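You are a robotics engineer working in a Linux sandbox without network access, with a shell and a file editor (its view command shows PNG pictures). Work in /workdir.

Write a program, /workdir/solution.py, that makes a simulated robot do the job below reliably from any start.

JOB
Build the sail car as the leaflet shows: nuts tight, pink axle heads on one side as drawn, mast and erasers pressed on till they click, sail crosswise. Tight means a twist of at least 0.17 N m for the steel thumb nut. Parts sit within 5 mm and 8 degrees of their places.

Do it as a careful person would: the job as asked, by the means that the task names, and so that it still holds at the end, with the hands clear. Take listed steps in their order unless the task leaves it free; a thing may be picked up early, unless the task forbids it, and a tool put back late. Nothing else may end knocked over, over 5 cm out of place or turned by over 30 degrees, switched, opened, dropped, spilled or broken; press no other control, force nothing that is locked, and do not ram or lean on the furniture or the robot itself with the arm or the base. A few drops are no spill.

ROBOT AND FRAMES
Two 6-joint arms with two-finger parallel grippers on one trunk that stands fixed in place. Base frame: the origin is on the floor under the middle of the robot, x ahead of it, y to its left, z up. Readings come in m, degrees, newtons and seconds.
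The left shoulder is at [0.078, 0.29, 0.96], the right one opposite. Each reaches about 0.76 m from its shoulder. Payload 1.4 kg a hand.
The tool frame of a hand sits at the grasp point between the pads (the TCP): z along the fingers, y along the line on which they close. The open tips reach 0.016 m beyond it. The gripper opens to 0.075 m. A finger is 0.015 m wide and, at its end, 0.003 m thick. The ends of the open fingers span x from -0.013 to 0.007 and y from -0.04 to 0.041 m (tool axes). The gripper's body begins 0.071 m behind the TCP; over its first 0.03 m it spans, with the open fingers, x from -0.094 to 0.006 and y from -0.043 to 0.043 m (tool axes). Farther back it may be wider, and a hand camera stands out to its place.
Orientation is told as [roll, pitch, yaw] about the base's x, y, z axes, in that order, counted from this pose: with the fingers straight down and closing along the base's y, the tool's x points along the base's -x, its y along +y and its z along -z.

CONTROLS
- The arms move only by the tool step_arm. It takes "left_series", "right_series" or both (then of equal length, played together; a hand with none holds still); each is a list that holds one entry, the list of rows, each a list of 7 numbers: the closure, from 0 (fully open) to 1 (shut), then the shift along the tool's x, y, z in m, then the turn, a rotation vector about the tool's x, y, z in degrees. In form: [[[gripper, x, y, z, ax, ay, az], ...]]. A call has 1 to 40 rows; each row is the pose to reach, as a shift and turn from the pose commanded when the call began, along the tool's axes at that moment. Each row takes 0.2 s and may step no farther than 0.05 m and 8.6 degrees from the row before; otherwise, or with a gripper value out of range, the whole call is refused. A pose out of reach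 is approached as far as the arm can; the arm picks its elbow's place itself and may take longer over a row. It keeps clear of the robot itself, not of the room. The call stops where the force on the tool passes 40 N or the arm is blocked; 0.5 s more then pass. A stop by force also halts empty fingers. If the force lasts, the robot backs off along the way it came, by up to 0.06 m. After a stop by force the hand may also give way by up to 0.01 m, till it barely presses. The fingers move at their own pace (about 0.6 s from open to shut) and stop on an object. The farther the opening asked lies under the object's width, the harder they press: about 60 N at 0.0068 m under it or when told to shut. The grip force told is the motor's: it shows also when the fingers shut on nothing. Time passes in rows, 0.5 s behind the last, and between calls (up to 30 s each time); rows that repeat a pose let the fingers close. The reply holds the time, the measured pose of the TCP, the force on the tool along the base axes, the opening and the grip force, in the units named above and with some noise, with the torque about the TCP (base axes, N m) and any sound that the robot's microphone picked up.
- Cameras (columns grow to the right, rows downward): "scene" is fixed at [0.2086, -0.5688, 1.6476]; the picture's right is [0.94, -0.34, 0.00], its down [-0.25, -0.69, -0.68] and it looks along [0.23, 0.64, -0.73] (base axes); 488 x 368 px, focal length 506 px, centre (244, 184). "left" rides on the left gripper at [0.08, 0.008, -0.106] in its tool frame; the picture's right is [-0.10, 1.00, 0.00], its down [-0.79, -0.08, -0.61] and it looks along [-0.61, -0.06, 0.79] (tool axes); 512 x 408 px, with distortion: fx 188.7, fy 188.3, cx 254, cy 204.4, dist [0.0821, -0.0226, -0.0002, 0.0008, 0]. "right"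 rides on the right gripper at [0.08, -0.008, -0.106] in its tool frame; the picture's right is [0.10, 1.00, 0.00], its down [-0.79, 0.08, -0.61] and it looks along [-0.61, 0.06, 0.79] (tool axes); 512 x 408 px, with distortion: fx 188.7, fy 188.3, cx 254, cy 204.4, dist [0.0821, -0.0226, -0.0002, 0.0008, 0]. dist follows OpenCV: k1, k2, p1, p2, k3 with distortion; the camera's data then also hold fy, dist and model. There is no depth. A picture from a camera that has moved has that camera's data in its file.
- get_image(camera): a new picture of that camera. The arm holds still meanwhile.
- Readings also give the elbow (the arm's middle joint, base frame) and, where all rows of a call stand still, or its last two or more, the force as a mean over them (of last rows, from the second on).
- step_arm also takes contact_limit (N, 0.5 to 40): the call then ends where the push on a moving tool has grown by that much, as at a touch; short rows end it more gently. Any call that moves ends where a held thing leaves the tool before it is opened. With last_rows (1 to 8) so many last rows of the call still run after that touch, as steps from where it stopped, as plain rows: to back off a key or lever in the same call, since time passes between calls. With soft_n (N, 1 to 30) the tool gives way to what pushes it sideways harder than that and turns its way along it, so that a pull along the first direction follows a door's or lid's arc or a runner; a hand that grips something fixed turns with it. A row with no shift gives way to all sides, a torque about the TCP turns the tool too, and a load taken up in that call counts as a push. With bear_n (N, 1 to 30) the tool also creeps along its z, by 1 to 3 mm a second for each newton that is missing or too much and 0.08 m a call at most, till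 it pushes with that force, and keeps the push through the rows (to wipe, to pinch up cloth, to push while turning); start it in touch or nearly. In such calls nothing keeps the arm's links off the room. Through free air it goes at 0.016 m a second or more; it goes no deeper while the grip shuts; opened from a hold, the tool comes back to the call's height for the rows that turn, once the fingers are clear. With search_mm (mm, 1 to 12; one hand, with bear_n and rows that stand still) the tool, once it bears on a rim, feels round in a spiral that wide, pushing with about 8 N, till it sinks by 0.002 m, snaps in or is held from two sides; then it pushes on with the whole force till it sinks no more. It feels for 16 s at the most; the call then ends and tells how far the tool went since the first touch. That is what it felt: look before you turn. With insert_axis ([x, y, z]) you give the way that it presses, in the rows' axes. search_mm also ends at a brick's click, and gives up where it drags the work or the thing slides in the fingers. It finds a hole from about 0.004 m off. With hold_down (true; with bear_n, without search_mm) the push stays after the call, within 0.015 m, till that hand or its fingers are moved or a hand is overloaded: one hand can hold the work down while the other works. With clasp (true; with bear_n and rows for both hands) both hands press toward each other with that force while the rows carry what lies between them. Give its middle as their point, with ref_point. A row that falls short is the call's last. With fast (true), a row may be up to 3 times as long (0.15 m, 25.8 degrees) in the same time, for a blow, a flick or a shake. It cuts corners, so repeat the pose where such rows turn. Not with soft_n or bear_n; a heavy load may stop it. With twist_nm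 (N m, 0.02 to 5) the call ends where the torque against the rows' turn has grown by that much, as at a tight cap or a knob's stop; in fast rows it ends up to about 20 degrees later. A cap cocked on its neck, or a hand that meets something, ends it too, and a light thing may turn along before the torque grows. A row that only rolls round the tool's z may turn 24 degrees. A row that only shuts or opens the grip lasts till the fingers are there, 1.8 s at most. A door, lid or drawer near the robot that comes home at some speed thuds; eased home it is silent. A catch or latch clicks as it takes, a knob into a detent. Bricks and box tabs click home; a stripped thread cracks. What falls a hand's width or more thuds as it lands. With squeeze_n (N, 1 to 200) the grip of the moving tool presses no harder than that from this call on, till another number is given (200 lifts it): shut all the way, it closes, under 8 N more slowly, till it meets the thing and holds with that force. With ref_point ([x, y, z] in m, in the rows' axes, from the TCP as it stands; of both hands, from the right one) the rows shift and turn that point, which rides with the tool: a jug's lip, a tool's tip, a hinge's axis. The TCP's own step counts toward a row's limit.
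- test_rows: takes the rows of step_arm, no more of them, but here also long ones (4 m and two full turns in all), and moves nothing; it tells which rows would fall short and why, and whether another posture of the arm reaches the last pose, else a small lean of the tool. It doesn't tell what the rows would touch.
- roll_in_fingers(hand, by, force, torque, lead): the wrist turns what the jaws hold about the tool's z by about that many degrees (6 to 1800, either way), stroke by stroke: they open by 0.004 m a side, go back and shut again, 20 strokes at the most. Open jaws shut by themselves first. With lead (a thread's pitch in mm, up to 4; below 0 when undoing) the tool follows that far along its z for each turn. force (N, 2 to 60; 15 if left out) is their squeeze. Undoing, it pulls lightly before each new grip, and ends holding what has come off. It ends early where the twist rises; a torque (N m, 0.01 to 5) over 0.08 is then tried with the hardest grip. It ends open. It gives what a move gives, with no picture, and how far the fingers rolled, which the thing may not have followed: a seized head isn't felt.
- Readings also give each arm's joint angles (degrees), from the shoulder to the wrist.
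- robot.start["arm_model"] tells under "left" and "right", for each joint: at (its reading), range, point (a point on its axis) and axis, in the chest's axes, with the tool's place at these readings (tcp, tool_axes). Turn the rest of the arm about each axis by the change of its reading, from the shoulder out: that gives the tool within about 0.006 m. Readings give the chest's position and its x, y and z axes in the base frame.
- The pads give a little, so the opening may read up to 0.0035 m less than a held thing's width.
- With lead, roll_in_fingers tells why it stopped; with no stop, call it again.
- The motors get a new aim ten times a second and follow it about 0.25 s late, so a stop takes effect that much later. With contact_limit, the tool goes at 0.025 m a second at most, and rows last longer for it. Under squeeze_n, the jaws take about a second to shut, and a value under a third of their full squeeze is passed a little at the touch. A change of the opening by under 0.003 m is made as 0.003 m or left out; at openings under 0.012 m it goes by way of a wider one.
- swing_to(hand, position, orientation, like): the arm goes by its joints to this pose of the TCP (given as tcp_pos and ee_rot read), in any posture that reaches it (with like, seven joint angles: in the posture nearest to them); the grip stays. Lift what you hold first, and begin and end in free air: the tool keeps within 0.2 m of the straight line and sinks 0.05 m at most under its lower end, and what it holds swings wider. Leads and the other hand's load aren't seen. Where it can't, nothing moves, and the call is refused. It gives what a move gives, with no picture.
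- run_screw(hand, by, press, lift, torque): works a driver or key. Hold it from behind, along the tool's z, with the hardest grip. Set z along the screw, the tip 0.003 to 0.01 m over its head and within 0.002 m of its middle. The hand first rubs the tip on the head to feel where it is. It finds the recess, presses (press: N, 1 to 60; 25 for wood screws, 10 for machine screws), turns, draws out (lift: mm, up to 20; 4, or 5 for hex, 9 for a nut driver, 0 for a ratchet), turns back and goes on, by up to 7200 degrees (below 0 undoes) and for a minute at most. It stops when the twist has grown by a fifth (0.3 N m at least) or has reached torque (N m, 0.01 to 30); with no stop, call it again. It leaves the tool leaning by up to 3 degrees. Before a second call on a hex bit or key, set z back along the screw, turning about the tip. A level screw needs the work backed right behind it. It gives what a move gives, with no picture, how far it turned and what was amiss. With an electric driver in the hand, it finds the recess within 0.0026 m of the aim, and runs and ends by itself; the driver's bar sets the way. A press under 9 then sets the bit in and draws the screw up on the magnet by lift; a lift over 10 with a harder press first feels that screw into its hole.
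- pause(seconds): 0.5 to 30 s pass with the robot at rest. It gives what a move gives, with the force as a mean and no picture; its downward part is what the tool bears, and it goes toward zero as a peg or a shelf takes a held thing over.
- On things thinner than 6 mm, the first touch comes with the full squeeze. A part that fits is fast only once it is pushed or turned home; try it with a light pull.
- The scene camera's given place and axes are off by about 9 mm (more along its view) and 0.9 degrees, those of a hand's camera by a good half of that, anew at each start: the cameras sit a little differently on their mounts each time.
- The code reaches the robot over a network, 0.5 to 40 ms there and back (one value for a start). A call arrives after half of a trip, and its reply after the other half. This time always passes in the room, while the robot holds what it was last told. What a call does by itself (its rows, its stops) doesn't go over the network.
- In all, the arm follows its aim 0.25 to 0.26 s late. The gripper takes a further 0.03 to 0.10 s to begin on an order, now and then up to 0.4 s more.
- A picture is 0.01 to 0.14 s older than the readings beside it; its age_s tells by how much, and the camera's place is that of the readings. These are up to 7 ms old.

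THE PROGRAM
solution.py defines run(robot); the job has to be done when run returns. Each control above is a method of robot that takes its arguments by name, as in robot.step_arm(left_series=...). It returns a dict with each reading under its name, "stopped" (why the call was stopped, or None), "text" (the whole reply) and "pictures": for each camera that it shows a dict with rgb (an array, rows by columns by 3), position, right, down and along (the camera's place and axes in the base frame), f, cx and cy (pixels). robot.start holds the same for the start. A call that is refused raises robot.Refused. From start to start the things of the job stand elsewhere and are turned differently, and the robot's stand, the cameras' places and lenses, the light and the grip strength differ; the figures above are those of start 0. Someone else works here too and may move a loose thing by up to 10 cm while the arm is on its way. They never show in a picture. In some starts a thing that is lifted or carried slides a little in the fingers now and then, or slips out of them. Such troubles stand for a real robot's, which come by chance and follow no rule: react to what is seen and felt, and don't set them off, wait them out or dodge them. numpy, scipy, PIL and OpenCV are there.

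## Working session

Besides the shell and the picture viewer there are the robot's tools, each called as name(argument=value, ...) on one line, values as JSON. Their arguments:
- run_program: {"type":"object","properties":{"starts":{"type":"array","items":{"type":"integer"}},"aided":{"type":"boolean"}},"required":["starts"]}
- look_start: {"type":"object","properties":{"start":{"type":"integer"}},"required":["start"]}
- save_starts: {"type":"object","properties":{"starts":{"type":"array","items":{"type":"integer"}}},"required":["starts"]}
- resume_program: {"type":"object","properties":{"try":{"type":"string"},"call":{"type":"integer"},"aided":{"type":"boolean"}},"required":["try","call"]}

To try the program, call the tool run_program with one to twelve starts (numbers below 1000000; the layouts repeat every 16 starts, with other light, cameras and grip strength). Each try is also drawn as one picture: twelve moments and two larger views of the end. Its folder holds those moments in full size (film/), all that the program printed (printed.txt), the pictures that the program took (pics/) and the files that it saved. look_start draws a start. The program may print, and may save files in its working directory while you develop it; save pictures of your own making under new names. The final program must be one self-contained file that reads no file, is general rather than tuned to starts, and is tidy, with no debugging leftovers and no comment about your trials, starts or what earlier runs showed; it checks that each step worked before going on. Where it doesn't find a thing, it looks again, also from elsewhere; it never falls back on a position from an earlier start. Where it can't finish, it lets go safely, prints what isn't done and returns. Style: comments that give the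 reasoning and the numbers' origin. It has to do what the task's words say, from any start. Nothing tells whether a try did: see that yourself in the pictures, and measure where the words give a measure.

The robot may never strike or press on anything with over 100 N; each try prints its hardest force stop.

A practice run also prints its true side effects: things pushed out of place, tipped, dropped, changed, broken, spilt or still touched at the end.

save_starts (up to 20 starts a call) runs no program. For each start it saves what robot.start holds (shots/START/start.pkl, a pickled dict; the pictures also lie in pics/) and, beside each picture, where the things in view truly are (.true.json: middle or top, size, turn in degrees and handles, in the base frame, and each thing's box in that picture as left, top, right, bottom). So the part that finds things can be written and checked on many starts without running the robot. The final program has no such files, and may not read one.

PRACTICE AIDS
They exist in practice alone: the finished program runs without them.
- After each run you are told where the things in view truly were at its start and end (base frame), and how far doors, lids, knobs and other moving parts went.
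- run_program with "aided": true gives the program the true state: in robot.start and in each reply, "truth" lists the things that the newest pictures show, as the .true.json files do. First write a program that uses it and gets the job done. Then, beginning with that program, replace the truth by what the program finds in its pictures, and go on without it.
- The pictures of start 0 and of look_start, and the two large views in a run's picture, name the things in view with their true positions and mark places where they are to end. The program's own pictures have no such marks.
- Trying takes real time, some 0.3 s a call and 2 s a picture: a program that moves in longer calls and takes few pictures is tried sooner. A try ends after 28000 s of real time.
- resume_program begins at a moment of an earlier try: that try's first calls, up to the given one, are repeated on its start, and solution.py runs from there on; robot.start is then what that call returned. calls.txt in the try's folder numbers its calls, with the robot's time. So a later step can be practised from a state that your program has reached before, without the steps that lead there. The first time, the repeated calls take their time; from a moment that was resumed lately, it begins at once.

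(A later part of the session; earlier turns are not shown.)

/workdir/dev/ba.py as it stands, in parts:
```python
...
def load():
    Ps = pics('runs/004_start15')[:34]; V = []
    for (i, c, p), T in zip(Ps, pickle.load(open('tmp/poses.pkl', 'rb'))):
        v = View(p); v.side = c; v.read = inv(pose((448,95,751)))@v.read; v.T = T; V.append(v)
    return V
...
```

View /workdir/start0/pics/000_scene.png

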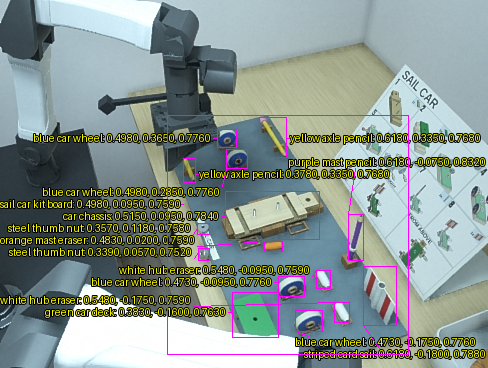

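```bash
cd /workdir; sed -n 545,700p runs/019_start20/dbg.txt | uniq | cut -c1-230
```

```text
#595 t738 c40 L91 l 0.85 n882 x[ 0.2 -0.4  0.1  0.   0.1  0. ] | axle 0.57 n29 x[ 0.4  0.1  0.5 -0.5  0.   0.1] p[-56.3  73.6  25.6] z[-0.01 -1.    0.01]
#596 t738 c40    TRUTH pencil [-57  -4  26] y-1.0 t90 | wheel [57 48 25] y0.0 t90 | wheel [ 60 -48  26] y0.0 t90 | pencil [120 240  17] y-13.0 t90 | wheel [-56  47  25] y3.0 t90 | wheel [-58 -46  25] y0.0 t90
#596 t738 c40 checkpoint 9
#596 t738 c40 === STEP 10 the front axle
#596 t738 c41 TAKE axle left cost 3.2 z src [ 0.26 -0.64 -0.72] dst [ 0.12 -0.64 -0.76] at [59.5 71.5 26.7] g [-8.5  0.   1.2] q [ 19.  55.  72.  29.  56. -69.]
#598 t741 c41 L92 l 0.70 n964 x[ 0.1 -0.7  0.7  0.3 -0.1 -0.2] | axle 0.92 n49 x[0.  0.3 0.  0.  0.  0. ] p[120.1 318.8  17.1] z[ 0. -1.  0.]
#598 t741 c41 L93 l 0.69 n962 x[0.  0.  0.2 0.1 0.  0. ] | axle 0.93 n47 x[-0.1  1.1  0.2  0.2  0.   0. ] p[119.9 319.9  17.7] z[ 0. -1.  0.]
#600 t744 c41   home True [ 0.5  0.7 -0.1] [-0.2 -0.1  0. ]
#604 t747 c41   home False [-0.5 -0.1 -1.2] [0.1 0.2 0.1]
#605 t748 c41   grip left 0 30 gap 15.5
#608 t752 c41 L94 l 0.79 n1117 x[ 1.   0.4 -0.8 -0.1  0.  -0.1] | axle 0.54 n28 x[-1.6  0.  -1.2  0.   0.5  0. ] p[ 57.2 230.1  24.4] z[-0.01 -1.   -0.02] | chassis 0.33 n4 x[0. 0. 0. 0. 0. 0.] p[0.3 0.1 0. ] z[0. 0. 1.]
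#608 t752 c42 L95 l 0.79 n1114 x[ 0.2  0.1 -0.2  0.   0.   0. ] | axle 0.75 n26 x[-0.3  0.1 -0.4 -0.3 -1.9 -0.4] p[ 57.2 230.2  24.6] z[ 0.   -1.    0.01]
#613 t756 c42   home False [1.2 1.7 0.6] [0.1 0.1 0.2]
#614 t758 c42   short l 137.8 [  2.4 137.8   0.7] [ 0.1  0.2 -0.1] lag [ 0.1 -0.3  0.2 -0.4  0.   0.1] gap 15.5
#615 t759 c42   short l 123.2 [  2.1 123.2   0.2] [0.1 0.2 0. ] lag [ 0.3 -0.4  0.1 -0.4  0.2  0.2] gap 15.5
#616 t760 c42   short l 108.3 [  2.2 108.3   0.5] [ 0.1  0.2 -0.1] lag [ 0.2 -0.5  0.5 -0.7  0.2  0.3] gap 15.5
#617 t762 c42   short l 95.4 [ 1.6 95.4  0.4] [0.4 0.3 0. ] lag [ 0.4 -0.4  0.4 -0.9  0.   0.4] gap 15.5
#618 t763 c42   short l 81.6 [ 1.3 81.6  1.3] [0.6 0.1 0. ] lag [ 0.2  0.   0.2 -0.7 -0.3  0.3] gap 15.5
#619 t764 c42   short l 66.5 [ 0.9 66.5  0.1] [0.2 0.1 0.1] lag [ 0.1  0.4 -0.3 -0.1 -0.3 -0.1] gap 15.5
#620 t766 c42   short l 52.5 [ 0.9 52.5 -0.1] [0.2 0.3 0.1] lag [ 0.3  0.2 -0.1 -0.6  0.2  0.1] gap 15.5
#621 t767 c42   short l 39.6 [ 0.5 39.6 -0.5] [0.5 0.3 0.1] lag [ 0.3  0.3 -0.2 -0.8 -0.1  0.3] gap 15.5
#622 t768 c42   short l 27.6 [ 0.9 27.6 -0.9] [0.4 0.5 0.3] lag [ 0.5  0.1  0.2 -1.  -0.1  0.2] gap 15.5
#623 t769 c42   short l 17.8 [-0.7 17.8 -0.4] [0.3 0.6 0.4] lag [ 0.7  0.5 -0.6 -0.8  0.2  0.2] gap 15.5
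#624 t770 c42   short l 16.9 [-0.8 16.9 -0.5] [1.4 1.1 1.1] lag [ 1.3  0.7 -0.4 -2.3 -0.6  0.6] gap 15.5
#625 t772 c42   short l 16.9 [-0.5 17.  -0.5] [1.  0.5 0.4] lag [ 1.1 -0.3  0.  -2.1 -2.8 -0.2] gap 15.5
#626 t773 c42   short l 16.0 [-0.5 16.  -0.1] [0.9 0.6 0.2] lag [ 1.8 -0.2  0.1 -3.1 -4.4  0.2] gap 15.5
#627 t773 c42    TRUTH pencil [-57  -4  26] y-1.0 t90 | wheel [60 46 26] y0.0 t90 | wheel [ 58 -50  27] y9.0 t95 | pencil [59 12 26] y-179.0 t89 | wheel [-56  47  25] y-1.0 t90 | wheel [-58 -46  25] y0.0 t90
#628 t775 c42   short l 21.9 [ 1.3 21.9 -0.5] [ 0.7 -0.1  0. ] lag [-0.3 -0.5  0.5 -0.6 -1.  -0.3] gap 15.5
#629 t776 c42   short l 17.1 [-1.1 17.1 -1. ] [0.9 0.8 0.8] lag [ 1.1  0.7 -0.8 -1.3 -0.7  0.5] gap 15.5
#630 t778 c42   short l 16.6 [-0.8 16.6 -0.4] [0.8 0.7 0.5] lag [ 1.2  0.   0.  -2.1 -2.6 -0.4] gap 15.5
#631 t779 c42   short l 15.7 [-0.6 15.7  0. ] [0.7 0.6 0.3] lag [ 1.9 -0.1 -0.1 -2.9 -4.3  0. ] gap 15.5
#632 t779 c42    TRUTH pencil [-57  -4  26] y-1.0 t90 | wheel [59 46 25] y0.0 t90 | wheel [ 58 -50  26] y8.0 t95 | pencil [59 12 26] y-179.0 t89 | wheel [-56  47  25] y-1.0 t90 | wheel [-58 -46  25] y0.0 t90
#633 t781 c42   short l 24.8 [ 2.3 24.8  0.1] [-0.1 -0.1 -0.4] lag [-0.3 -0.7  0.6 -0.4 -0.1 -0.1] gap 15.5
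#634 t782 c42   short l 17.3 [ 0.3 17.3 -0.5] [0.3 0.7 0.3] lag [ 1.   0.4 -0.2 -1.3  0.3  0.6] gap 15.5
#635 t784 c42   short l 16.9 [ 0.1 17.  -0.2] [1.2 1.  0.9] lag [ 1.5  0.6 -0.3 -2.3 -0.3  0.9] gap 15.5
#636 t785 c42   short l 16.7 [ 0.6 16.7  0.5] [1.  0.3 0.5] lag [ 1.2 -0.2  0.1 -2.  -2.9 -0.3] gap 15.5
#637 t786 c42   short l 16.0 [ 0.1 16.   0.2] [0.8 0.6 0.4] lag [ 1.9 -0.1  0.2 -3.  -4.4  0. ] gap 15.5
#638 t786 c42    TRUTH pencil [-57  -4  26] y-1.0 t90 | wheel [59 46 26] y0.0 t90 | wheel [ 58 -50  27] y7.0 t95 | pencil [59 12 26] y-179.0 t89 | wheel [-57  47  25] y13.0 t90 | wheel [-58 -46  25] y-1.0 t90
#639 t788 c42   short l 31.8 [ 2.  31.8 -1.9] [-0.3 -0.4 -0.4] lag [-0.2 -0.4 -0.1  0.4  0.  -0.1] gap 15.5
#640 t790 c42   short l 20.0 [ 0.  20.  -0.4] [0.4 0.1 0. ] lag [ 0.5  0.5 -0.5 -0.5  0.   0.5] gap 15.5
#641 t791 c42   short l 9.2 [-0.2  9.2 -1.2] [0.6 0.4 0.2] lag [ 0.5  0.3 -0.3 -0.9 -0.1  0.4] gap 15.5
#642 t792 c42   short l 0.9 [-0.9  0.9 -0.8] [0.5 0.3 0.1] lag [ 0.4  0.5 -0.5 -0.8 -0.4  0.5] gap 15.5
#643 t792 c42    TRUTH pencil [-57  -4  26] y-1.0 t90 | wheel [59 45 26] y3.0 t91 | wheel [ 57 -49  27] y3.0 t93 | pencil [58 -5 27] y179.0 t90 | wheel [-57  47  25] y4.0 t90 | wheel [-58 -46  25] y5.0 t90
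#645 t794 c42   grip left 34.5 gap 34.3
#647 t795 c42 L96 l 0.87 n748 x[-0.7  0.   0.9  0.   0.1  0.1] | axle 0.58 n21 x[ 0.1  0.2 -0.6 -1.9  0.  -0.2] p[59.8 71.7 23.5] z[-0.02 -1.    0.03]
#647 t795 c42 L97 l 0.87 n763 x[-0.2  0.1  0.3  0.   0.   0. ] | axle 0.89 n28 x[-0.5  0.7  0.3  1.4  0.  -0.1] p[59.4 72.4 25.6] z[-0.02 -1.    0.  ]
#648 t795 c42    TRUTH pencil [-57  -4  26] y-1.0 t90 | wheel [59 46 25] y0.0 t90 | wheel [ 57 -48  25] y-1.0 t90 | pencil [58 -5 26] y179.0 t90 | wheel [-57  47  25] y3.0 t90 | wheel [-58 -46  25] y2.0 t90
#648 t795 c42 checkpoint 10
#648 t795 c42 === STEP 11 the rear hub eraser
#648 t795 c43 TAKE hub eraser right cost 12.4 z src [-0.    0.5  -0.87] dst [-0.28  0.5  -0.82] at [-58.5 -58.5  25.8] g [-12.5   0.   20.3] q [ 13.  56.  79.  58.  57. 106.]
#651 t803 c43 L98 r 0.81 n1811 x[-0.7 -0.2  0.7  0.2  0.1 -0.1] | hub eraser 0.78 n19 x[0.1 0.3 0.  0.  0.  0. ] p[  50.1 -251.5    8.3] z[ 0. -1.  0.]
#651 t803 c43 L99 r 0.81 n1816 x[-0.1  0.   0.   0.   0.   0. ] | hub eraser 0.84 n20 x[ 0.   0.  -0.4  0.3  0.  -0.3] p[  50.2 -251.5    8. ] z[ 0.   -1.   -0.01]
#652 t805 c43   home True [-0.5  1.1 -0.1] [0.  0.2 0.2]
#656 t808 c43   home False [-0.2  1.2 -2.1] [-0.1  0.4  0. ]
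#657 t810 c43   grip right 0 12 gap 13.5
#660 t814 c44 L100 r 0.84 n1115 x[-0.3  1.  -0.6 -0.2 -0.1  0.1] | hub eraser 0.42 n35 x[ 0.1  0.   0.   0.  -0.1  0. ] p[-58.6 -96.3  23.3] z[-0.02 -1.    0.01]
#660 t814 c44 L101 r 0.84 n1115 x[ 0.   0.  -0.1  0.   0.   0. ] | hub eraser 0.42 n35 x[ 0.3 -0.1 -0.4  0.  -0.9  0. ] p[-58.6 -96.4  23.6] z[-0.01 -1.    0.02]
#660 t814 c44 !!! Trouble the hub eraser is not in the hand as it was taken check_hold<bring<approach<fit_hub<go<attempt
#661 t814 c44 L102 r 0.84 n1115 x[ 0.   0.  -0.1  0.   0.   0. ] | hub eraser 0.42 n35 x[ 0.1  0.   0.   0.  -0.1  0. ] p[-58.6 -96.3  23.4] z[-0.02 -1.    0.01]
#661 t814 c44 L103 r 0.84 n1117 x[0. 0. 0. 0. 0. 0.] | hub eraser 0.43 n38 x[ 0.2  0.  -0.5 -0.1 -1.8  0.1] p[-58.5 -96.5  23.4] z[-0.01 -1.    0.04]
#661 t814 c44 === STEP 11 the rear hub eraser
#663 t816 c45 L104 r 0.87 n1284 x[-0.2 -0.2 -0.2  0.1  0.   0.2] | hub eraser 0.41 n30 x[ 0.  -0.1  0.1  0.   0.2  0. ] p[-60.8 -98.   24.8] z[-0.02 -1.    0.  ]
#663 t816 c45 L105 r 0.87 n1290 x[ 0.   0.  -0.1  0.   0.   0. ] | hub eraser 0.60 n38 x[-0.6  0.   1.8  0.   3.1  0. ] p[-60.7 -97.6  23.8] z[-0.02 -1.   -0.05]
#663 t816 c45 TAKE axle left cost 16.9 z src [ 0.41 -0.77 -0.49] dst [ 0.41 -0.77 -0.49] at [-56.5  73.5  25.9] g [-7.5  0.   1.2] q [ 25.  37. 139. -51.  58. -69.]
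#665 t821 c45 L106 l 0.85 n753 x[ 1.3  1.4 -0.2 -0.1  0.3 -0.1] | axle 0.62 n33 x[ 0.1 -0.1  0.   0.3  0.  -0.3] p[-55.9  73.4  26.3] z[-0.02 -1.   -0.01]
#665 t821 c45 L107 l 0.84 n753 x[ 0.1  0.1 -0.1  0.   0.   0. ] | axle 0.63 n32 x[-0.1 -1.3 -0.2 -0.1  0.  -0.3] p[-55.6  72.1  25.9] z[-0.03 -1.    0.  ]
#666 t823 c45   home True [ 0.7  0.  -0.1] [-0.1  0.1 -0.1]
#668 t825 c45   home True [ 0.   0.1 -0.1] [-0.1  0.2 -0.1]
#669 t826 c45   grip left 0 30 gap 16.2
#671 t828 c45   home True [-0.4 -0.5 -0.2] [-0.3  0.   0. ]
#672 t830 c46   short r 20.0 [ -1.1 -20.    1.3] [0.1 0.1 0. ] lag [ 0.4  0.6 -0.8 -0.3  0.1  0.6] gap 15.5
#673 t831 c46   short r 12.3 [ -0.7 -12.3   1.5] [ 0.  -0.2  0. ] lag [ 0.4  0.7 -0.9 -0.1  0.4  0.6] gap 15.5
#674 t832 c46   short r 4.1 [-1.1 -4.1  1.1] [0.1 0.  0.1] lag [ 0.4  0.6 -0.9 -0.1  0.4  0.6] gap 15.5
#675 t833 c46   short r 0.3 [-1.  -0.3  0.7] [-0.1  0.2 -0.1] lag [ 0.8  0.7 -1.  -0.4  0.4  0.8] gap 15.5
#676 t833 c46    TRUTH eraser [-59 -78  26] y-82.0 t88
#676 t833 c46   short r 0.3 [-1.  -0.3  0.7] [-0.1  0.2 -0.1] lag [ 0.8  0.7 -1.  -0.4  0.4  0.8] gap 15.5
#676 t833 c46   short l -0.0 [ 0.   0.  -0.4] [0.1 0.2 0.4] lag [ 0.2  0.2 -0.1 -0.2  0.2 -0.1] gap 16.2
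#677 t837 c46   short r -0.2 [-0.2  0.2  1.7] [0.1 0.1 0.1] lag [ 0.4  0.2 -0.3 -0.5 -0.2  0.4] gap 15.5
#677 t837 c46   short l -0.4 [-0.9 -0.4  0.3] [-0.1  0.3  0.1] lag [ 0.3  0.1 -0.2 -0.6 -0.5 -0.2] gap 15.8
#678 t841 c46   short r -7.7 [0.6 7.7 5.6] [ 1.5 -0.6  0.7] lag [ 0.   0.2 -0.4  0.5  0.8  0.3] gap 15.2
#678 t841 c46   short l -1.3 [-1.2 -1.3  0.7] [-0.5  0.2 -0.2] lag [ 0.5  0.  -0.2 -0.4 -0.1 -0.2] gap 15.8
#679 t846 c46   short r -11.1 [-0.3 11.1  5.4] [ 1.3 -0.3  0.3] lag [ 0.5  0.5 -0.8  0.1  0.5  0.4] gap 15.2
#679 t846 c46   short l -1.6 [-1.5 -1.6  0.5] [-0.6  0.1 -0.3] lag [ 0.6 -0.2 -0.4 -0.1 -0.1 -0.1] gap 15.8
#680 t852 c46 pressed False
#681 t852 c46    TRUTH eraser [-58 -77  26] y-107.0 t88
#683 t853 c46   grip right 34.5 gap 34.3
#685 t856 c46   grip left 34.5 gap 35.0
#687 t857 c46 L108 l 0.87 n741 x[-1.2 -0.4  0.4  0.2 -0.1  0.1] | axle 0.75 n31 x[-0.2  0.2 -0.2 -0.3  0.   0.5] p[-56.8  73.6  25.7] z[-0.01 -1.    0.  ]
#687 t857 c46 L109 l 0.87 n739 x[-0.7 -0.3  0.4  0.1 -0.1  0.1] | axle 0.69 n31 x[-0.1  1.3 -0.1  0.3  0.   0.1] p[-57.1  74.8  26. ] z[-0.01 -1.   -0.01]
#688 t857 c46 L110 r 0.81 n1446 x[ 1.4 -0.7  0.5  0.1 -0.1 -0.2] | hub eraser 0.75 n26 x[ 0.5 -0.8 -0.4  0.3  0.   0.1] p[-58.  -59.3  25.5] z[-0.01 -1.   -0.01]
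#688 t857 c46 L111 r 0.81 n1446 x[ 0.3 -0.2  0.2  0.   0.  -0.1] | hub eraser 0.90 n27 x[ 0.2  0.1 -2.8  2.6 -0.1  0.4] p[-57.9 -59.3  23.6] z[-0.01 -1.   -0.05]
#688 t857 c46 !!! Trouble the hub eraser has not clicked clicked<fit_hub<go<attempt<build<run
#688 t857 c46 === STEP 11 the rear hub eraser
#688 t857 c47 TAKE hub eraser right cost 13.8 z src [ 0.01  0.68 -0.73] dst [ 0.01  0.64 -0.77] at [-58.4 -58.4  25.7] g [-9.7  0.  19.5] q [ 12.  46. 106.  20.  52. 106.]
#691 t864 c47 L112 r 0.88 n1244 x[ 1.7 -0.9  0.6  0.1 -0.1 -0.2] | hub eraser 0.89 n25 x[-0.2  0.9  0.  -0.1  0.   0.1] p[-58.1 -58.4  23.5] z[ 0.   -1.   -0.05]
#691 t864 c47 L113 r 0.87 n1250 x[ 0.5 -0.3  0.3  0.   0.  -0.1] | hub eraser 0.91 n29 x[ 0.   0.2 -0.4  0.   0.   0.4] p[-58.3 -58.2  23.1] z[ 0.   -1.   -0.05]
#692 t865 c47   home True [-0.6  0.   0.6] [0.  0.1 0.2]
#696 t869 c47   home False [-0.7  0.3 -0.9] [ 0.1  0.  -0.3]
#697 t871 c47   grip right 0 12 gap 15.8
#697 t871 c47 TAKE axle left cost 15.9 z src [ 0.41 -0.77 -0.49] dst [ 0.41 -0.77 -0.49] at [-56.8  73.6  25.7] g [-7.5  0.   1.2] q [ 25.  37. 139. -52.  59. -69.]
#699 t875 c48 L114 l 0.85 n774 x[ 0.4  0.4 -0.4 -0.1  0.1  0. ] | axle 0.72 n28 x[-0.1  0.   0.   0.1  0.   0.2] p[-57.2  73.6  25.9] z[-0.01 -1.    0.  ]
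#699 t875 c48 L115 l 0.85 n773 x[ 0.2  0.3 -0.3  0.   0.1  0. ] | axle 0.65 n28 x[-0.1  0.6 -0.1  0.2  0.   0. ] p[-57.4  74.1  26. ] z[-0.01 -1.   -0.01]
#701 t877 c48   home True [ 0.4  0.1 -0.5] [ 0.  -0.1 -0.2]
#703 t879 c48   home True [ 0.   0.1 -0.6] [0.1 0.  0. ]
#704 t880 c48   grip left 0 30 gap 16.2
#704 t880 c48   short r -0.2 [ 0.5  0.2 -2.1] [ 2.8 -0.2  0.3] lag [ 0.3  0.3 -0.5  0.2  0.3  0.2] gap 15.8
#705 t880 c48    TRUTH eraser [-58 -77  24] y38.0 t96
#705 t880 c48   short r -0.2 [ 0.5  0.2 -2.1] [ 2.8 -0.2  0.3] lag [ 0.3  0.3 -0.5  0.2  0.3  0.2] gap 15.8
#705 t880 c48   short l 0.0 [0. 0. 0.] [0. 0. 0.] lag [ 0.2  0.2 -0.3  0.1  0.1  0. ] gap 16.2
#706 t884 c48   short r -2.4 [-0.6  2.4 -0.2] [ 0.7 -0.3  0.2] lag [ 0.3 -0.2 -0.5  0.3  0.4  0.6] gap 15.5
#706 t884 c48   short l -0.9 [-0.1 -0.9  0.8] [-0.2  0.   0. ] lag [ 0.2  0.  -0.2 -0.2 -0.6 -0.1] gap 15.8
#707 t888 c48   short r -5.0 [-0.2  5.   1.4] [ 0.7 -0.3  0.3] lag [ 0.3  0.  -0.4  0.   0.2  0.5] gap 15.5
#707 t888 c48   short l -0.5 [ 0.  -0.5  0.9] [-0.4  0.  -0.1] lag [ 0.6  0.  -0.3 -0.2 -0.5  0. ] gap 15.8
#708 t893 c48   short r -6.6 [-0.3  6.6  2.5] [ 0.6 -0.1 -0.1] lag [ 0.5  0.3 -0.7 -0.1  0.   0.2] gap 15.5
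#708 t893 c48   short l -1.2 [-0.3 -1.2  1.9] [-0.2  0.2 -0.3] lag [ 0.5  0.4 -0.1 -1.2 -0.6  0.2] gap 15.8
#709 t899 c48 pressed False
#710 t899 c48    TRUTH eraser [-58 -77  26] y-61.0 t89
#711 t900 c48   grip right 34.5 gap 34.7
#713 t902 c48   grip left 34.5 gap 35.0
#715 t904 c48 L116 l 0.87 n756 x[-1.  -0.6  0.2  0.1 -0.1  0.1] | axle 0.66 n32 x[ 0.2  0.2  0.1  0.   0.  -0.4] p[-56.5  73.8  25.9] z[-0.02 -1.    0.  ]
#715 t904 c48 L117 l 0.88 n757 x[-0.8 -0.5  0.2  0.1 -0.1  0. ] | axle 0.65 n33 x[-0.1  0.7  0.2  0.   0.   0.1] p[-56.6  74.5  26.1] z[-0.01 -1.    0.  ]
#716 t904 c49 L118 r 0.87 n1279 x[ 0.2 -0.4  0.3  0.  -0.1 -0.1] | hub eraser 0.87 n25 x[ 0.1 -0.1 -0.6  0.1  0.   0.2] p[-58.4 -58.5  25.1] z[-0.01 -1.    0.  ]
#716 t904 c49 L119 r 0.87 n1281 x[ 0.1 -0.3  0.2  0.   0.  -0.1] | hub eraser 0.90 n25 x[ 0.1  0.1 -2.4  0.5  0.1  0.6] p[-58.4 -58.5  22.9] z[ 0.   -1.   -0.01]
#716 t904 c49 !!! Trouble the hub eraser has not clicked clicked<fit_hub<go<attempt<build<run
#718 t912 c49 END
```

```bash
cd /workdir; ls runs/019_start20/film; ls runs/019_start20/*.jpg | tail -22; tail -30 runs/019_start20/printed.txt | cut -c1-200; ls tmp | head -80
```

```text
00_0s.png
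01_39s.png
02_82s.png
03_122s.png
04_173s.png
05_241s.png
06_379s.png
07_502s.png
08_572s.png
09_670s.png
10_796s.png
11_912s.png
runs/019_start20/look098r.jpg
runs/019_start20/look099r.jpg
runs/019_start20/look100r.jpg
runs/019_start20/look101r.jpg
runs/019_start20/look102r.jpg
runs/019_start20/look103r.jpg
runs/019_start20/look104r.jpg
runs/019_start20/look105r.jpg
runs/019_start20/look106l.jpg
runs/019_start20/look107l.jpg
runs/019_start20/look108l.jpg
runs/019_start20/look109l.jpg
runs/019_start20/look110r.jpg
runs/019_start20/look111r.jpg
runs/019_start20/look112r.jpg
runs/019_start20/look113r.jpg
runs/019_start20/look114l.jpg
runs/019_start20/look115l.jpg
runs/019_start20/look116l.jpg
runs/019_start20/look117l.jpg
runs/019_start20/look118r.jpg
runs/019_start20/look119r.jpg
At the rear axle: the axle sticks on its way.
At the rear axle: the axle sticks on its way.
At the rear hub eraser: the hub eraser is not in the hand as it was taken.
At the rear hub eraser: the hub eraser has not clicked.
At the rear hub eraser: the hub eraser has not clicked.
Not done: the rear hub eraser, the front hub eraser, the mast, the sail, the sail crosswise, the mast eraser.
P.json
a.jpg
a.png
arm.pkl
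b.png
c.png
poses.pkl
s0big.png
sc.jpg
scenes0.png
scenes1.png
sil.pkl
tab.py
v.png
wire.pkl
```

View /workdir/runs/019_start20/look118r.jpg

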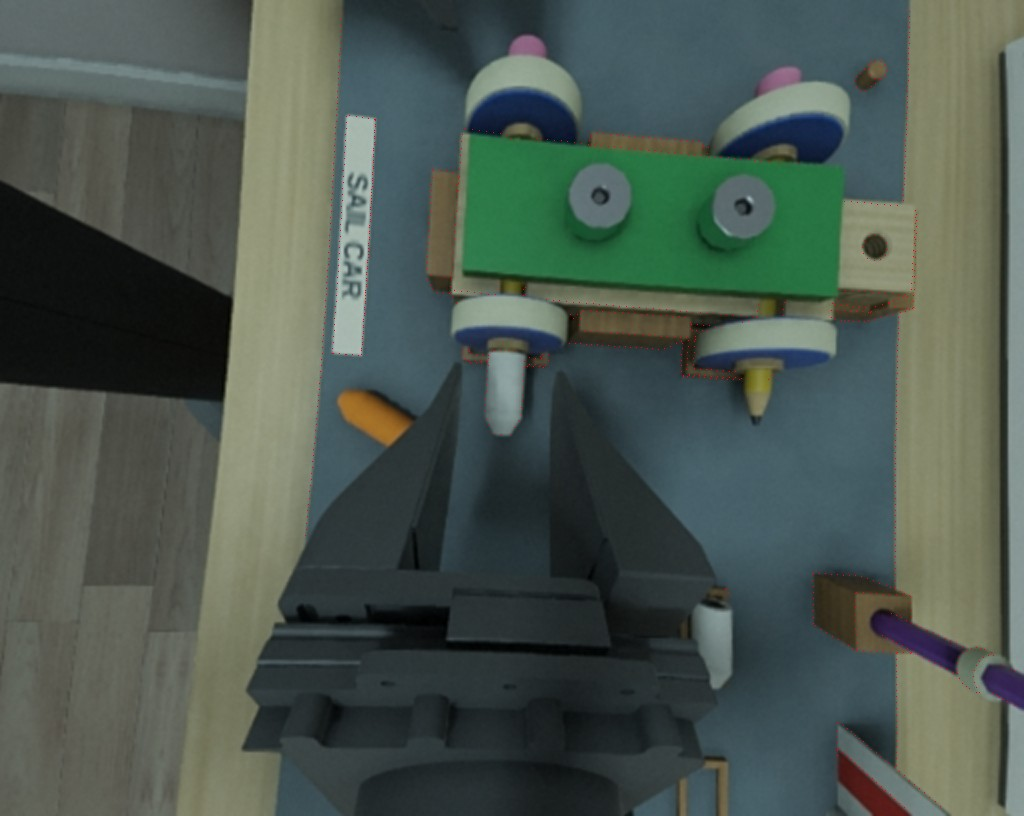

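```bash
cd /workdir; python -c "
import json
d=json.load(open('shots/4/pics/000_scene.true.json')) if __import__('os').path.exists('shots/4/pics/000_scene.true.json') else None
import glob
f=glob.glob('shots/4/**/*scene*.true.json',recursive=True)[0]
d=json.load(open(f))
for t in (d if isinstance(d,list) else d.get('things',d)): print(t)
" | cut -c1-330; ls runs/003_start0/pics runs/002_start10/pics | head -40
```

```text
{'name': 'yellow axle pencil', 'centre': [0.378, 0.235, 0.768], 'size': [0.017, 0.017, 0.16], 'yaw': -12.0, 'tilt': 90, 'foot_top_z': [0.76, 0.776], 'box': [168, 137, 195, 180]}
{'name': 'blue car wheel', 'centre': [0.498, 0.185, 0.776], 'size': [0.051, 0.051, 0.022], 'yaw': 0.0, 'tilt': 90, 'foot_top_z': [0.751, 0.802], 'box': [222, 144, 242, 161]}
{'name': 'blue car wheel', 'centre': [0.473, -0.195, 0.776], 'size': [0.051, 0.051, 0.022], 'yaw': 0.0, 'tilt': 90, 'foot_top_z': [0.751, 0.802], 'box': [289, 264, 312, 283]}
{'name': 'yellow axle pencil', 'centre': [0.618, 0.235, 0.768], 'size': [0.017, 0.017, 0.16], 'yaw': -12.0, 'tilt': 90, 'foot_top_z': [0.76, 0.776], 'box': [247, 108, 277, 147]}
{'name': 'blue car wheel', 'centre': [0.498, 0.265, 0.776], 'size': [0.051, 0.051, 0.022], 'yaw': 0.0, 'tilt': 90, 'foot_top_z': [0.751, 0.802], 'box': [209, 125, 228, 142]}
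{'name': 'blue car wheel', 'centre': [0.473, -0.275, 0.776], 'size': [0.051, 0.051, 0.022], 'yaw': 0.0, 'tilt': 90, 'foot_top_z': [0.751, 0.802], 'box': [309, 294, 333, 314]}
{'name': 'green car deck', 'centre': [0.383, -0.26, 0.763], 'size': [0.056, 0.16, 0.008], 'yaw': 0.0, 'tilt': 0, 'foot_top_z': [0.759, 0.767], 'box': [249, 282, 299, 326]}
{'name': 'striped card sail', 'centre': [0.618, -0.28, 0.788], 'size': [0.091, 0.015, 0.075], 'yaw': -90.0, 'tilt': 0, 'foot_top_z': [0.751, 0.826], 'box': [363, 248, 399, 299]}
{'name': 'white hub eraser', 'centre': [0.548, -0.195, 0.759], 'size': [0.016, 0.016, 0.037], 'yaw': 90.0, 'tilt': 90, 'foot_top_z': [0.751, 0.767], 'box': [321, 254, 335, 270]}
{'name': 'white hub eraser', 'centre': [0.548, -0.275, 0.759], 'size': [0.016, 0.016, 0.037], 'yaw': 90.0, 'tilt': 90, 'foot_top_z': [0.751, 0.767], 'box': [341, 283, 356, 301]}
{'name': 'steel thumb nut', 'centre': [0.378, 0.034, 0.758], 'size': [0.024, 0.024, 0.014], 'yaw': 76.0, 'tilt': 0, 'foot_top_z': [0.751, 0.765], 'box': [210, 211, 221, 222]}
{'name': 'steel thumb nut', 'centre': [0.373, -0.12, 0.758], 'size': [0.024, 0.024, 0.014], 'yaw': 90.0, 'tilt': 0, 'foot_top_z': [0.751, 0.765], 'box': [238, 262, 249, 275]}
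{'name': 'purple mast pencil', 'centre': [0.618, -0.175, 0.832], 'size': [0.016, 0.016, 0.162], 'yaw': -90.0, 'tilt': 0, 'foot_top_z': [0.751, 0.913], 'box': [347, 204, 363, 242]}
{'name': 'orange mast eraser', 'centre': [0.419, -0.083, 0.759], 'size': [0.016, 0.016, 0.037], 'yaw': 159.0, 'tilt': 90, 'foot_top_z': [0.751, 0.767], 'box': [246, 243, 263, 252]}
runs/002_start10/pics:
000_left.json
000_left.png
000_right.json
000_right.png
000_scene.json
000_scene.png

runs/003_start0/pics:
000_left.json
000_left.png
000_right.json
000_right.png
000_scene.json
000_scene.png
002_left.json
002_left.png
004_left.json
004_left.png
006_left.json
006_left.png
009_left.json
009_left.png
011_left.json
011_left.png
013_left.json
013_left.png
015_left.json
015_left.png
019_left.json
019_left.png
021_left.json
021_left.png
023_left.json
023_left.png
025_left.json
025_left.png
028_left.json
028_left.png
030_left.json
```

```bash
cd /workdir; grep -h "said" runs/01[4-9]*/dbg.txt | sed 's/^#[0-9]* t[0-9]* c[0-9]* *//' | cut -c1-420 | sort | uniq -c | sort -rn | head -24; timeout 100 python - <<'E'
import pickle,collections,re
L=pickle.load(open('runs/019_start29/log.pkl','rb'))
C=collections.Counter()
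for n,k,o in L[1:]:
    for l in o['text'].splitlines():
        if not l.startswith(('left_','right_','chest','time_s','truth')): C[re.sub(r'[0-9.]+','#',l)[:260]]+=1
for l,c in C.most_common(14): print(c,l)
print([k for k in L[5][2].keys()])
E
```

```text
     12 said ['stops so far: 1']
      7 said ['stops so far: 2']
      5 said ['heard: snap']
      4 said ['stops so far: 3']
      3 said ['stops so far: 4']
      1 said ['the right tool went since the first touch: [-0.0042, 0.0125, 0.0018]']
      1 said ['stops so far: 5']
      1 said ['stops so far: 5', 'stopped in row 32 (right hand): the arm was blocked; the commanded pose is now the measured one']
      1 said ['stops so far: 4', 'stopped in row 9 (left hand): the arm was blocked (hand on something outside); the commanded pose is now the measured one']
      1 said ['stops so far: 3', 'stopped in row 10 (left hand): the arm was blocked (hand on something outside); the commanded pose is now the measured one']
      1 said ['stops so far: 2', 'stopped in row 35 (left hand): the arm was blocked (hand on something outside); the commanded pose is now the measured one']
      1 said ['stops so far: 2', 'stopped in row 12 (right hand): the arm was blocked; the commanded pose is now the measured one']
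      1 said ['stops so far: 1', 'stopped in row 36 (left hand): the arm was blocked (hand on something outside); the commanded pose is now the measured one']
      1 said ['stops so far: 1', 'stopped in row 3 (right hand): the arm was blocked; the commanded pose is now the measured one']
      1 said ['stops so far: 1', 'stopped in row 13 (right hand): the arm was blocked; the commanded pose is now the measured one']
      1 said ['left hand out of reach, approached as far as the arm can: row 4 (row 4: joint 4 at its end (1 is at the shoulder); short by 0.007 m and 1.0 degrees)']
      1 said ['left hand out of reach, approached as far as the arm can: row 2 (row 2: joint 4 at its end (1 is at the shoulder); short by 0.009 m and 0.0 degrees)']
      1 said ['left hand out of reach, approached as far as the arm can: row 1 (row 1: joint 4 at its end (1 is at the shoulder); short by 0.032 m and 4.0 degrees)']
      1 said ["left hand out of reach, approached as far as the arm can: row 9 (row 9: the arm would meet the robot's body; short by 0.012 m and 1.0 degrees)"]
      1 said ["left hand out of reach, approached as far as the arm can: row 3 (row 3: the arm would meet the robot's body; short by 0.007 m and 0.0 degrees)"]
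      1 said ["left hand out of reach, approached as far as the arm can: row 27 (row 27: the arm would meet the robot's body; short by 0.006 m and 1.0 degrees)"]
138 left joints allow a turn about the tool's z of: [#, -#]
40 taken
2 right joints allow a turn about the tool's z of: [#, -#]
2 left hand out of reach, approached as far as the arm can: row # (row #: the arm would meet the robot's body; short by # m and # degrees)
['stopped', 'text', 'time_s', 'left_tcp_pos', 'left_ee_rot', 'left_force', 'left_ft_torque', 'left_finger_gap', 'left_grasp_force', 'left_joint angles', 'left_elbow', 'right_tcp_pos', 'right_ee_rot', 'right_force', 'right_ft_torque', 'right_finger_gap', 'right_grasp_force', 'right_joint angles', 'right_elbow', "right joints allow a turn about the tool's z of", 'chest position', 'chest axes', 'truth', 'pictures']
```

```bash
cd /workdir; cat dev/lib.py; grep -n -B3 -A1 "out of reach" runs/019_start16/dbg.txt runs/019_start29/dbg.txt | cut -c1-250 | head -50; python -c "
import pickle
s=pickle.load(open('shots/4/start.pkl','rb'))
for j in s['arm_model']['left']['joints'] if 'joints' in s['arm_model']['left'] else []: print(j)
print(s['arm_model']['left'].keys() if hasattr(s['arm_model']['left'],'keys') else s['arm_model'])
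"
```

```text
import glob, pickle, sys, time
for _f in sorted(glob.glob('/workdir/src/[a-i]_*.py')): exec(compile(open(_f).read(), _f, 'exec'))
np.set_printoptions(precision=2, suppress=True, linewidth=170)
CENTRE={0:(.498,.095),2:(.498,.095),3:(.498,.095),12:(.498,.095),1:(.498,.045),7:(.498,.045),9:(.498,.045),10:(.498,.045),4:(.498,-.005),11:(.498,-.005),5:(.448,.045),6:(.448,.095),13:(.448,.095),15:(.448,.095),8:(.448,-.005),14:(.448,.145)}
import json
def truth(s, name):
    out=[]
    for cam in ('scene','left','right'):
        for t in json.load(open(f'/workdir/shots/{s%16}/pics/000_{cam}.true.json'))['things']:
            if name in t['name'] and not any(np.allclose(t['centre'],o['centre'],atol=0.002) for o in out): out.append(t)
    return out
def board_of(s, p): return (np.array(p)-np.r_[CENTRE[s%16],.751])*1000
def runviews(run):
    log=pickle.load(open(f'{run}/log.pkl','rb'))
    ps=[o['pictures'][k['camera']] for n,k,o in log if n=='get_image'][-4:]
    out=[]
    for p,(n,T,A) in zip(ps,pickle.load(open(f'{run}/views.pkl','rb'))):
        v=View(p); v.T=T; out.append((n,v,A))
    return out
def load_cp(path, cls=None):
    st = pickle.load(open('/workdir/' + path, 'rb'))
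    class R:
        class Refused(Exception): pass
        start = st['start']
    c = (cls or Building)(R()); c.chassis.T = st['chassis']
    for p, d in zip(c.parts, st['parts']): p.__dict__.update(d)
    for a, d in zip(c.arms, st['arms']):
        a.flaws.__dict__.update(d.pop('flaws')); n = d.pop('load'); a.__dict__.update(d)
        a.load = None if n is None else c.parts[n]; a.refresh()
    return c
runs/019_start16/dbg.txt-32-#39 t52 c14 checkpoint 1
runs/019_start16/dbg.txt-33-#39 t52 c14 === STEP 2 the rear nut
runs/019_start16/dbg.txt-34-#39 t52 c15 TAKE nut left cost 2.3 z src [ 0.75 -0.05 -0.66] dst [ 0.02  0.09 -1.  ] at [-27.8   0.   53. ] g [ 1.8  0.  11.4] q [ 35.  53.  65.  61.  96. -64.]
runs/019_start16/dbg.txt:35:#40 t55 c15    said ["left hand out of reach, approached as far as the arm can: row 9 (row 9: the arm would meet the robot's body; short by 0.012 m and 1.0 degrees)"]
runs/019_start16/dbg.txt-36-#41 t55 c15 L11 l 0.83 n1815 x[ 0.6 -0.2  1.3 -0.3  0.3  0.5] | nut 0.66 n41 x[ 0.  -0.5 -0.1  0.8 -0.7  0.7] p[-158.8  -38.2    0.3] z[-0.81  0.05  0.59]
--
runs/019_start16/dbg.txt-144-#215 t257 c43 L64 l 0.75 n1660 x[ 0.2  1.3 -0.5 -0.1 -0.1 -0.1] | nut 0.73 n56 x[0.  0.  0.1 0.  0.1 0. ] p[-20.4  -2.2  67.3] z[-0.01  0.01  1.  ]
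runs/019_start16/dbg.txt-145-#215 t257 c43 L65 l 0.75 n1651 x[ 0.2  1.1 -0.4 -0.1 -0.1 -0.1] | nut 0.58 n37 x[ 0.3  0.  -0.3  0.  -4.1  0. ] p[-20.6  -1.8  67.5] z[-0.04  0.07  1.  ]
runs/019_start16/dbg.txt-146-#219 t261 c43   home False [ 48.1 -29.9  36.4] [-5.  -7.5  0.8]
runs/019_start16/dbg.txt:147:#220 t262 c43    said ['left hand out of reach, approached as far as the arm can: row 4 (row 4: joint 4 at its end (1 is at the shoulder); short by 0.007 m and 1.0 degrees)']
runs/019_start16/dbg.txt-148-#220 t262 c43   short l 20.9 [ 32.8 -20.2  20.9] [-2. -3.  1.] lag [  0.7 -18.4  40.2 -20.3   0.9  -0.9] gap 23.7
runs/019_start16/dbg.txt:149:#221 t263 c43    said ['left hand out of reach, approached as far as the arm can: row 2 (row 2: joint 4 at its end (1 is at the shoulder); short by 0.009 m and 0.0 degrees)']
runs/019_start16/dbg.txt-150-#222 t263 c43 L66 l 0.80 n1992 x[ 4.4 -4.2  0.9  0.   0.   0.2] | nut 0.80 n56 x[ 0.1  0.1  0.1  0.  -0.1  0. ] p[ 10.9 -23.9  96.8] z[-0.12  0.08  0.99]
runs/019_start16/dbg.txt-151-#222 t263 c43 L67 l 0.79 n1982 x[ 0.4 -0.5  0.  -0.1  0.   0. ] | nut 0.29 n57 x[-10.8   0.1  -4.6   0.1   9.1   0. ] p[ 14.4 -34.2 102.1] z[-0.06 -0.07  1.  ]
runs/019_start16/dbg.txt:152:#223 t264 c43    said ['left hand out of reach, approached as far as the arm can: row 1 (row 1: joint 4 at its end (1 is at the shoulder); short by 0.032 m and 4.0 degrees)']
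runs/019_start16/dbg.txt-153-#226 t267 c43   home False [-9.9  5.8  3.2] [3.1 5.7 0.7]
--
runs/019_start29/dbg.txt-60-#57 t102 c41   home True [-0.1 -0.5 -1.2] [-0.4 -0.2  0.3]
runs/019_start29/dbg.txt-61-#59 t104 c41   home True [ 0.6  0.  -0.4] [-0.2 -0.2  0.5]
runs/019_start29/dbg.txt-62-#60 t106 c41   grip left 0 20 gap 23.8
runs/019_start29/dbg.txt:63:#62 t122 c50    said ["left hand out of reach, approached as far as the arm can: row 27 (row 27: the arm would meet the robot's body; short by 0.006 m and 1.0 degrees)"]
runs/019_start29/dbg.txt-64-#63 t122 c50 L21 l 0.62 n1821 x[ 0.7 -0.2 -0.1 -0.3 -0.3  0.5] | nut 0.53 n39 x[-0.2 -0.1 -0.5  0.   0.   0. ] p[-130.    55.7   33.4] z[0.86 0.51 0.01]
runs/019_start29/dbg.txt-65-#63 t122 c50 L22 l 0.62 n1827 x[ 0.  -0.1 -0.1  0.   0.   0. ] | nut 0.59 n44 x[ 1.3  0.1 -1.9  0.  -3.5  0. ] p[-132.    54.7   33.6] z[0.86 0.5  0.07]
runs/019_start29/dbg.txt-66-#67 t127 c50   grip left 36.5 gap 37.1
runs/019_start29/dbg.txt:67:#68 t128 c50    said ["left hand out of reach, approached as far as the arm can: row 3 (row 3: the arm would meet the robot's body; short by 0.007 m and 0.0 degrees)"]
runs/019_start29/dbg.txt-68-#69 t128 c51 L23 l 0.65 n1716 x[-0.6  0.3  1.3 -0.2  0.1 -0.2] | nut 0.59 n46 x[ 2.4 -4.2  0.3 -1.2  2.  -1.6] p[-127.6   55.8   12. ] z[ 0.88  0.48 -0.04]
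dict_keys(['at', 'range', 'point', 'axis', 'slides', 'tcp', 'tool_axes'])
```

```bash
cd /workdir; sed -n 37,144p runs/019_start20/dbg.txt | uniq | cut -c1-190 | awk '/twist/{printf "%s ", $5; next} /sweep/{printf "[%s %s %s] ", $2,$5,$6; next} {print}' | cut -c1-420; grep "twist\|stroke\|nut 0" runs/019_start24/dbg.txt | awk '/twist/{printf "%s ", $5; next} {print}' | cut -c1-330 | sed 's/x\[[^]]*\]//g' | tail -22
```

```text
#41 t58 c15 === STEP 2 the rear nut
#41 t58 c16 TAKE nut right cost 1.0 z src [ 0.3   0.17 -0.94] dst [ 0.26  0.22 -0.94] at [-27.7   0.   53. ] g [-3.   0.  13.1] q [36. 51. 68. 42. 89. -4.]
#43 t62 c16 L13 r 0.81 n2257 x[ 1.   0.1  0.4  0.   0.1 -0.2] | nut 0.77 n58 x[ 0.  -0.1  0.   0.1 -0.1  0.1] p[-125.1 -115.1    7.1] z[0. 0. 1.]
#43 t62 c16 L14 r 0.80 n2257 x[0. 0. 0. 0. 0. 0.] | nut 0.82 n57 x[ 0.1  0.  -0.1  0.7 -0.9  0.1] p[-125. -115.    7.] z[-0.02 -0.01  1.  ]
#44 t64 c16   home True [-0.3  0.2  0.3] [-0.1 -0.2  0. ]
#46 t66 c16   home True [ 0.4 -0.6 -0.4] [-0.1  0.  -0.1]
#47 t67 c16   grip right 0 20 gap 23.4
#50 t71 c17 L15 r 0.81 n1770 x[ 0.3 -0.2 -0.5  0.2  0.  -0.1] | nut 0.93 n50 x[ 1.4  0.2  0.9  0.  -0.8  0. ] p[-28.3  -3.   64.8] z[-0.01 -0.01  1.  ] | chassis 0.62 n259 x[ 0.1 -0.4  0.   
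#52 t72 c17   home True [-0.4  0.1 -0.3] [0. 0. 0.]
#53 t74 c17   short r 5.2 [ 0.4 -0.8  5.2] [ 0.   0.  -0.1] lag [ 0.   0.7  0.4 -1.3 -0.1 -0.1] gap 23.4
#55 t75 c17 L16 r 0.79 n1778 x[ 0.4  0.7  0.6  0.   0.1 -0.1] | nut 0.92 n51 x[ 0.   0.1  0.1  0.  -0.5  0. ] p[-29.2  -1.1  58.8] z[0. 0. 1.]
#55 t75 c17 L17 r 0.79 n1778 x[0.2 0.3 0.3 0.  0.1 0. ] | nut 0.94 n51 x[-0.8  0.1  1.2 -0.1 -1.1  0.1] p[-28.3  -0.3  57.9] z[-0.01 -0.01  1.  ]
#59 t79 c17   home False [-0.4  0.   1.4] [ 0.1 -0.1  0.1]
#60 t80 c17   short r 0.2 [0.9 0.8 0.2] [ 0.2 -0.4 -0.1] lag [-0.1  0.6 -0.6  0.3 -0.1 -0.1] gap 23.4
#61 t82 c17   grip right 41.5 gap 41.6
#63 t84 c17 L18 r 0.79 n1854 x[-0.2  0.9  0.3 -0.1  0.   0. ] | nut 0.82 n53 x[-0.2 -0.1  0.1  1.  -0.9  0. ] p[-27.9  -0.6  53.1] z[-0.02 -0.02  1.  ]
#63 t84 c18 L19 r 0.79 n1854 x[-0.1  0.4  0.2  0.   0.   0. ] | nut 0.86 n51 x[ 0.1  0.2 -0.1  1.9 -0.5  0. ] p[-27.8  -0.4  53. ] z[-0.02 -0.05  1.  ]
#63 t84 c18 stroke right 10 [500 290]
#65 t88 c18 L20 r 0.81 n1608 x[ 1.5  0.2 -0.2 -0.1  0.3  0.1] | nut 0.82 n58 x[0.1 0.2 0.  0.  0.1 0. ] p[-27.7  -0.2  53. ] z[-0.02 -0.05  1.  ]
[t90 36.0 1] [t93 21.8 22] [t97 36.0 22] [t101 21.8 22] [t104 36.0 22] [t108 21.8 22] [t112 36.0 22] [t115 21.8 22] [t119 36.0 22] [t122 21.8 22] [t126 36.0 22] [t130 21.8 22] #78 t131 c18   grip right 36.0 gap 36.0
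#79 t131 c19 L21 r 0.64 n1619 x[ 1.7 -0.7 -0.2  0.   0.  -0.1] | nut 0.83 n60 x[ 0.1  0.1 -0.4  0.   0.   0. ] p[-27.5  -0.1  49.1] z[0. 0. 1.]
[t134 36.0 22] [t138 21.8 22] [t142 36.0 22] [t146 21.8 22] [t150 36.0 22] [t154 21.8 22] #86 t154 c19   grip right 36.0 gap 36.0
#87 t154 c19 L22 r 0.65 n1644 x[ 0.1  0.  -0.3  0.   0.   0. ] | nut 0.84 n59 x[ 0.   0.1 -0.2 -0.1  0.   0. ] p[-27.5   0.   47.1] z[0. 0. 1.]
[t157 36.0 13] [t158 36.0 1] #93 t161 c19   home False [0.6 0.5 1.2] [0.3 0.  0. ]
#94 t162 c19   grip right 0 200 gap 23.4
0.03 0.06 0.05 0.07 0.02 0.05 0.07 0.05 0.03 0.07 0.04 0.01 0.03 0.05 0.05 0.06 0.06 0.04 #114 t179 c19   grip right 36.0 gap 36.3
#115 t179 c19 L23 r 0.78 n2014 x[ 0.  -0.3  0.3  0.1 -0.1  0. ] | nut 0.80 n62 x[-0.1  0.4  0.2  0.   0.   0. ] p[-27.6   0.4  47.3] z[0. 0. 1.]
[t182 36.0 14] [t185 21.8 22] #118 t186 c20   grip right 36.0 gap 36.3
#119 t186 c20 L24 r 0.64 n1623 x[-0.1 -0.2  0.   0.   0.   0. ] | nut 0.81 n61 x[0.  0.  0.1 0.  0.  0. ] p[-27.6   0.4  47.1] z[0. 0. 1.]
[t189 36.0 13] [t190 36.0 1] #123 t192 c20   home True [ 0.  -0.4 -0.5] [-0.1  0.2  0. ]
#124 t193 c20   grip right 0 200 gap 23.8
0.02 0.08 0.08 0.03 0.06 0.04 0.03 0.07 0.10 0.04 0.10 0.09 0.11 0.08 0.10 0.08 0.09 0.11 #144 t208 c20   grip right 36.0 gap 35.6
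#145 t208 c20 L25 r 0.79 n2015 x[0.2 0.2 0.1 0.1 0.  0. ] | nut 0.79 n60 x[-0.1  0.1 -0.3  0.  -0.1  0. ] p[-27.7   0.5  46.8] z[0. 0. 1.]
[t211 36.0 14] [t214 21.8 22] #148 t216 c20   grip right 36.0 gap 35.6
#149 t216 c20 L26 r 0.64 n1670 x[-1.4  0.9  0.1 -0.1  0.   0.1] | nut 0.86 n64 x[-0.1 -0.1 -0.3  0.  -0.1  0. ] p[-27.8   0.5  46.7] z[0. 0. 1.]
[t219 36.0 13] [t220 36.0 1] #152 t221 c20   home True [ 0.1 -0.1 -0.1] [-0.2 -0.2  0. ]
#153 t222 c20   grip right 0 200 gap 23.4
0.22 0.31 0.28 0.39 #159 t227 c20   grip right 36.0 gap 36.3
#161 t228 c20    TRUTH nut [-120   39    7] y76.0 t0 | nut [-28   1  47] y77.0 t0
#161 t228 c20 checkpoint 2
#43 t64 c16 L13 r 0.78 n1627  | nut 0.89 n53  p[-145.6   81.9    7.4] z[-0.02 -0.02  1.  ]
#51 t75 c16 L14 r 0.86 n2250  | nut 0.90 n50  p[-26.2   0.8  68.3] z[-0.02  0.02  1.  ] | chassis 0.85 n91  p[-0.1  0.2  0. ] z[0. 0. 1.]
#51 t75 c17 L15 r 0.86 n2234  | nut 0.88 n49  p[-26.6   1.3  69.3] z[-0.05  0.04  1.  ]
#60 t84 c17 L16 r 0.86 n2318  | nut 0.86 n59  p[-28.6   0.6  53.4] z[-0.01  0.01  1.  ]
#60 t84 c17 L17 r 0.86 n2317  | nut 0.88 n60  p[-29.2   0.7  54.7] z[-0.01  0.05  1.  ]
#60 t84 c17 stroke right 0 [510 290]
#62 t90 c18 L18 r 0.83 n2083  | nut 0.74 n57  p[-28.6   0.5  53.1] z[-0.01  0.01  1.  ]
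#76 t132 c18 L19 r 0.79 n1500  | nut 0.76 n65  p[-28.5   0.5  49.7] z[0. 0. 1.]
#86 t161 c19 L20 r 0.74 n1510  | nut 0.66 n65  p[-28.3   0.6  47.2] z[0. 0. 1.]
0.17 0.24 0.25 0.22 0.20 0.28 0.26 0.33 #108 t185 c19 L21 l 0.81 n1416  | nut 0.84 n60  p[-125.  -114.9    7.1] z[0. 0. 1.]
#108 t185 c20 L22 l 0.81 n1418  | nut 0.83 n62  p[-124.9 -115.1    6.9] z[0.01 0.02 1.  ]
#115 t194 c20 L23 l 0.71 n1524  | nut 0.88 n56  p[27.6 -1.1 66.5] z[-0.01  0.    1.  ] | chassis 0.65 n221  p[0.2 0.  0. ] z[0. 0. 1.]
#115 t194 c20 L24 l 0.71 n1531  | nut 0.86 n59  p[27.4 -1.1 66.7] z[-0.01  0.01  1.  ]
#123 t202 c21 L25 l 0.73 n1579  | nut 0.84 n55  p[28.1 -0.3 53. ] z[-0.01  0.02  1.  ]
#123 t202 c21 L26 l 0.74 n1580  | nut 0.85 n56  p[28.  -0.5 53.1] z[0.   0.04 1.  ]
#123 t202 c21 stroke right 10 [500 290]
#126 t210 c21 L27 r 0.78 n2049  | nut 0.71 n56  p[28.2 -0.3 53.1] z[-0.01  0.02  1.  ]
#140 t252 c22 L28 r 0.75 n1919  | nut 0.90 n59  p[28.2 -0.3 49.6] z[0. 0. 1.]
#150 t282 c22 L29 r 0.74 n1917  | nut 0.86 n55  p[28.2 -0.4 47.3] z[0. 0. 1.]
0.05 0.06 0.08 0.00 0.05 0.04 0.02 0.03 0.07 0.09 0.08 0.07 0.09 0.07 0.06 0.07 0.05 0.10 #178 t305 c22 L30 r 0.86 n1831  | nut 0.82 n60  p[28.2 -0.3 47.1] z[0. 0. 1.]
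#182 t313 c23 L31 r 0.72 n1929  | nut 0.83 n56  p[28.2 -0.3 47.2] z[0. 0. 1.]
0.26 0.38 
```

```bash
cd /workdir; python - <<'E'
import cv2,numpy as np
ims=[cv2.imread('runs/019_start20/'+f) for f in ('look100r.jpg','look094l.jpg','look091l.jpg','look015r.jpg')]
crop=lambda im: cv2.resize(im[130:530,300:720],None,fx=1.25,fy=1.25)
cv2.imwrite('tmp/a.jpg',np.vstack([np.hstack([crop(ims[0]),crop(ims[1])]),np.hstack([crop(ims[2]),crop(ims[3])])]))
E
```

```text
(no output)
```

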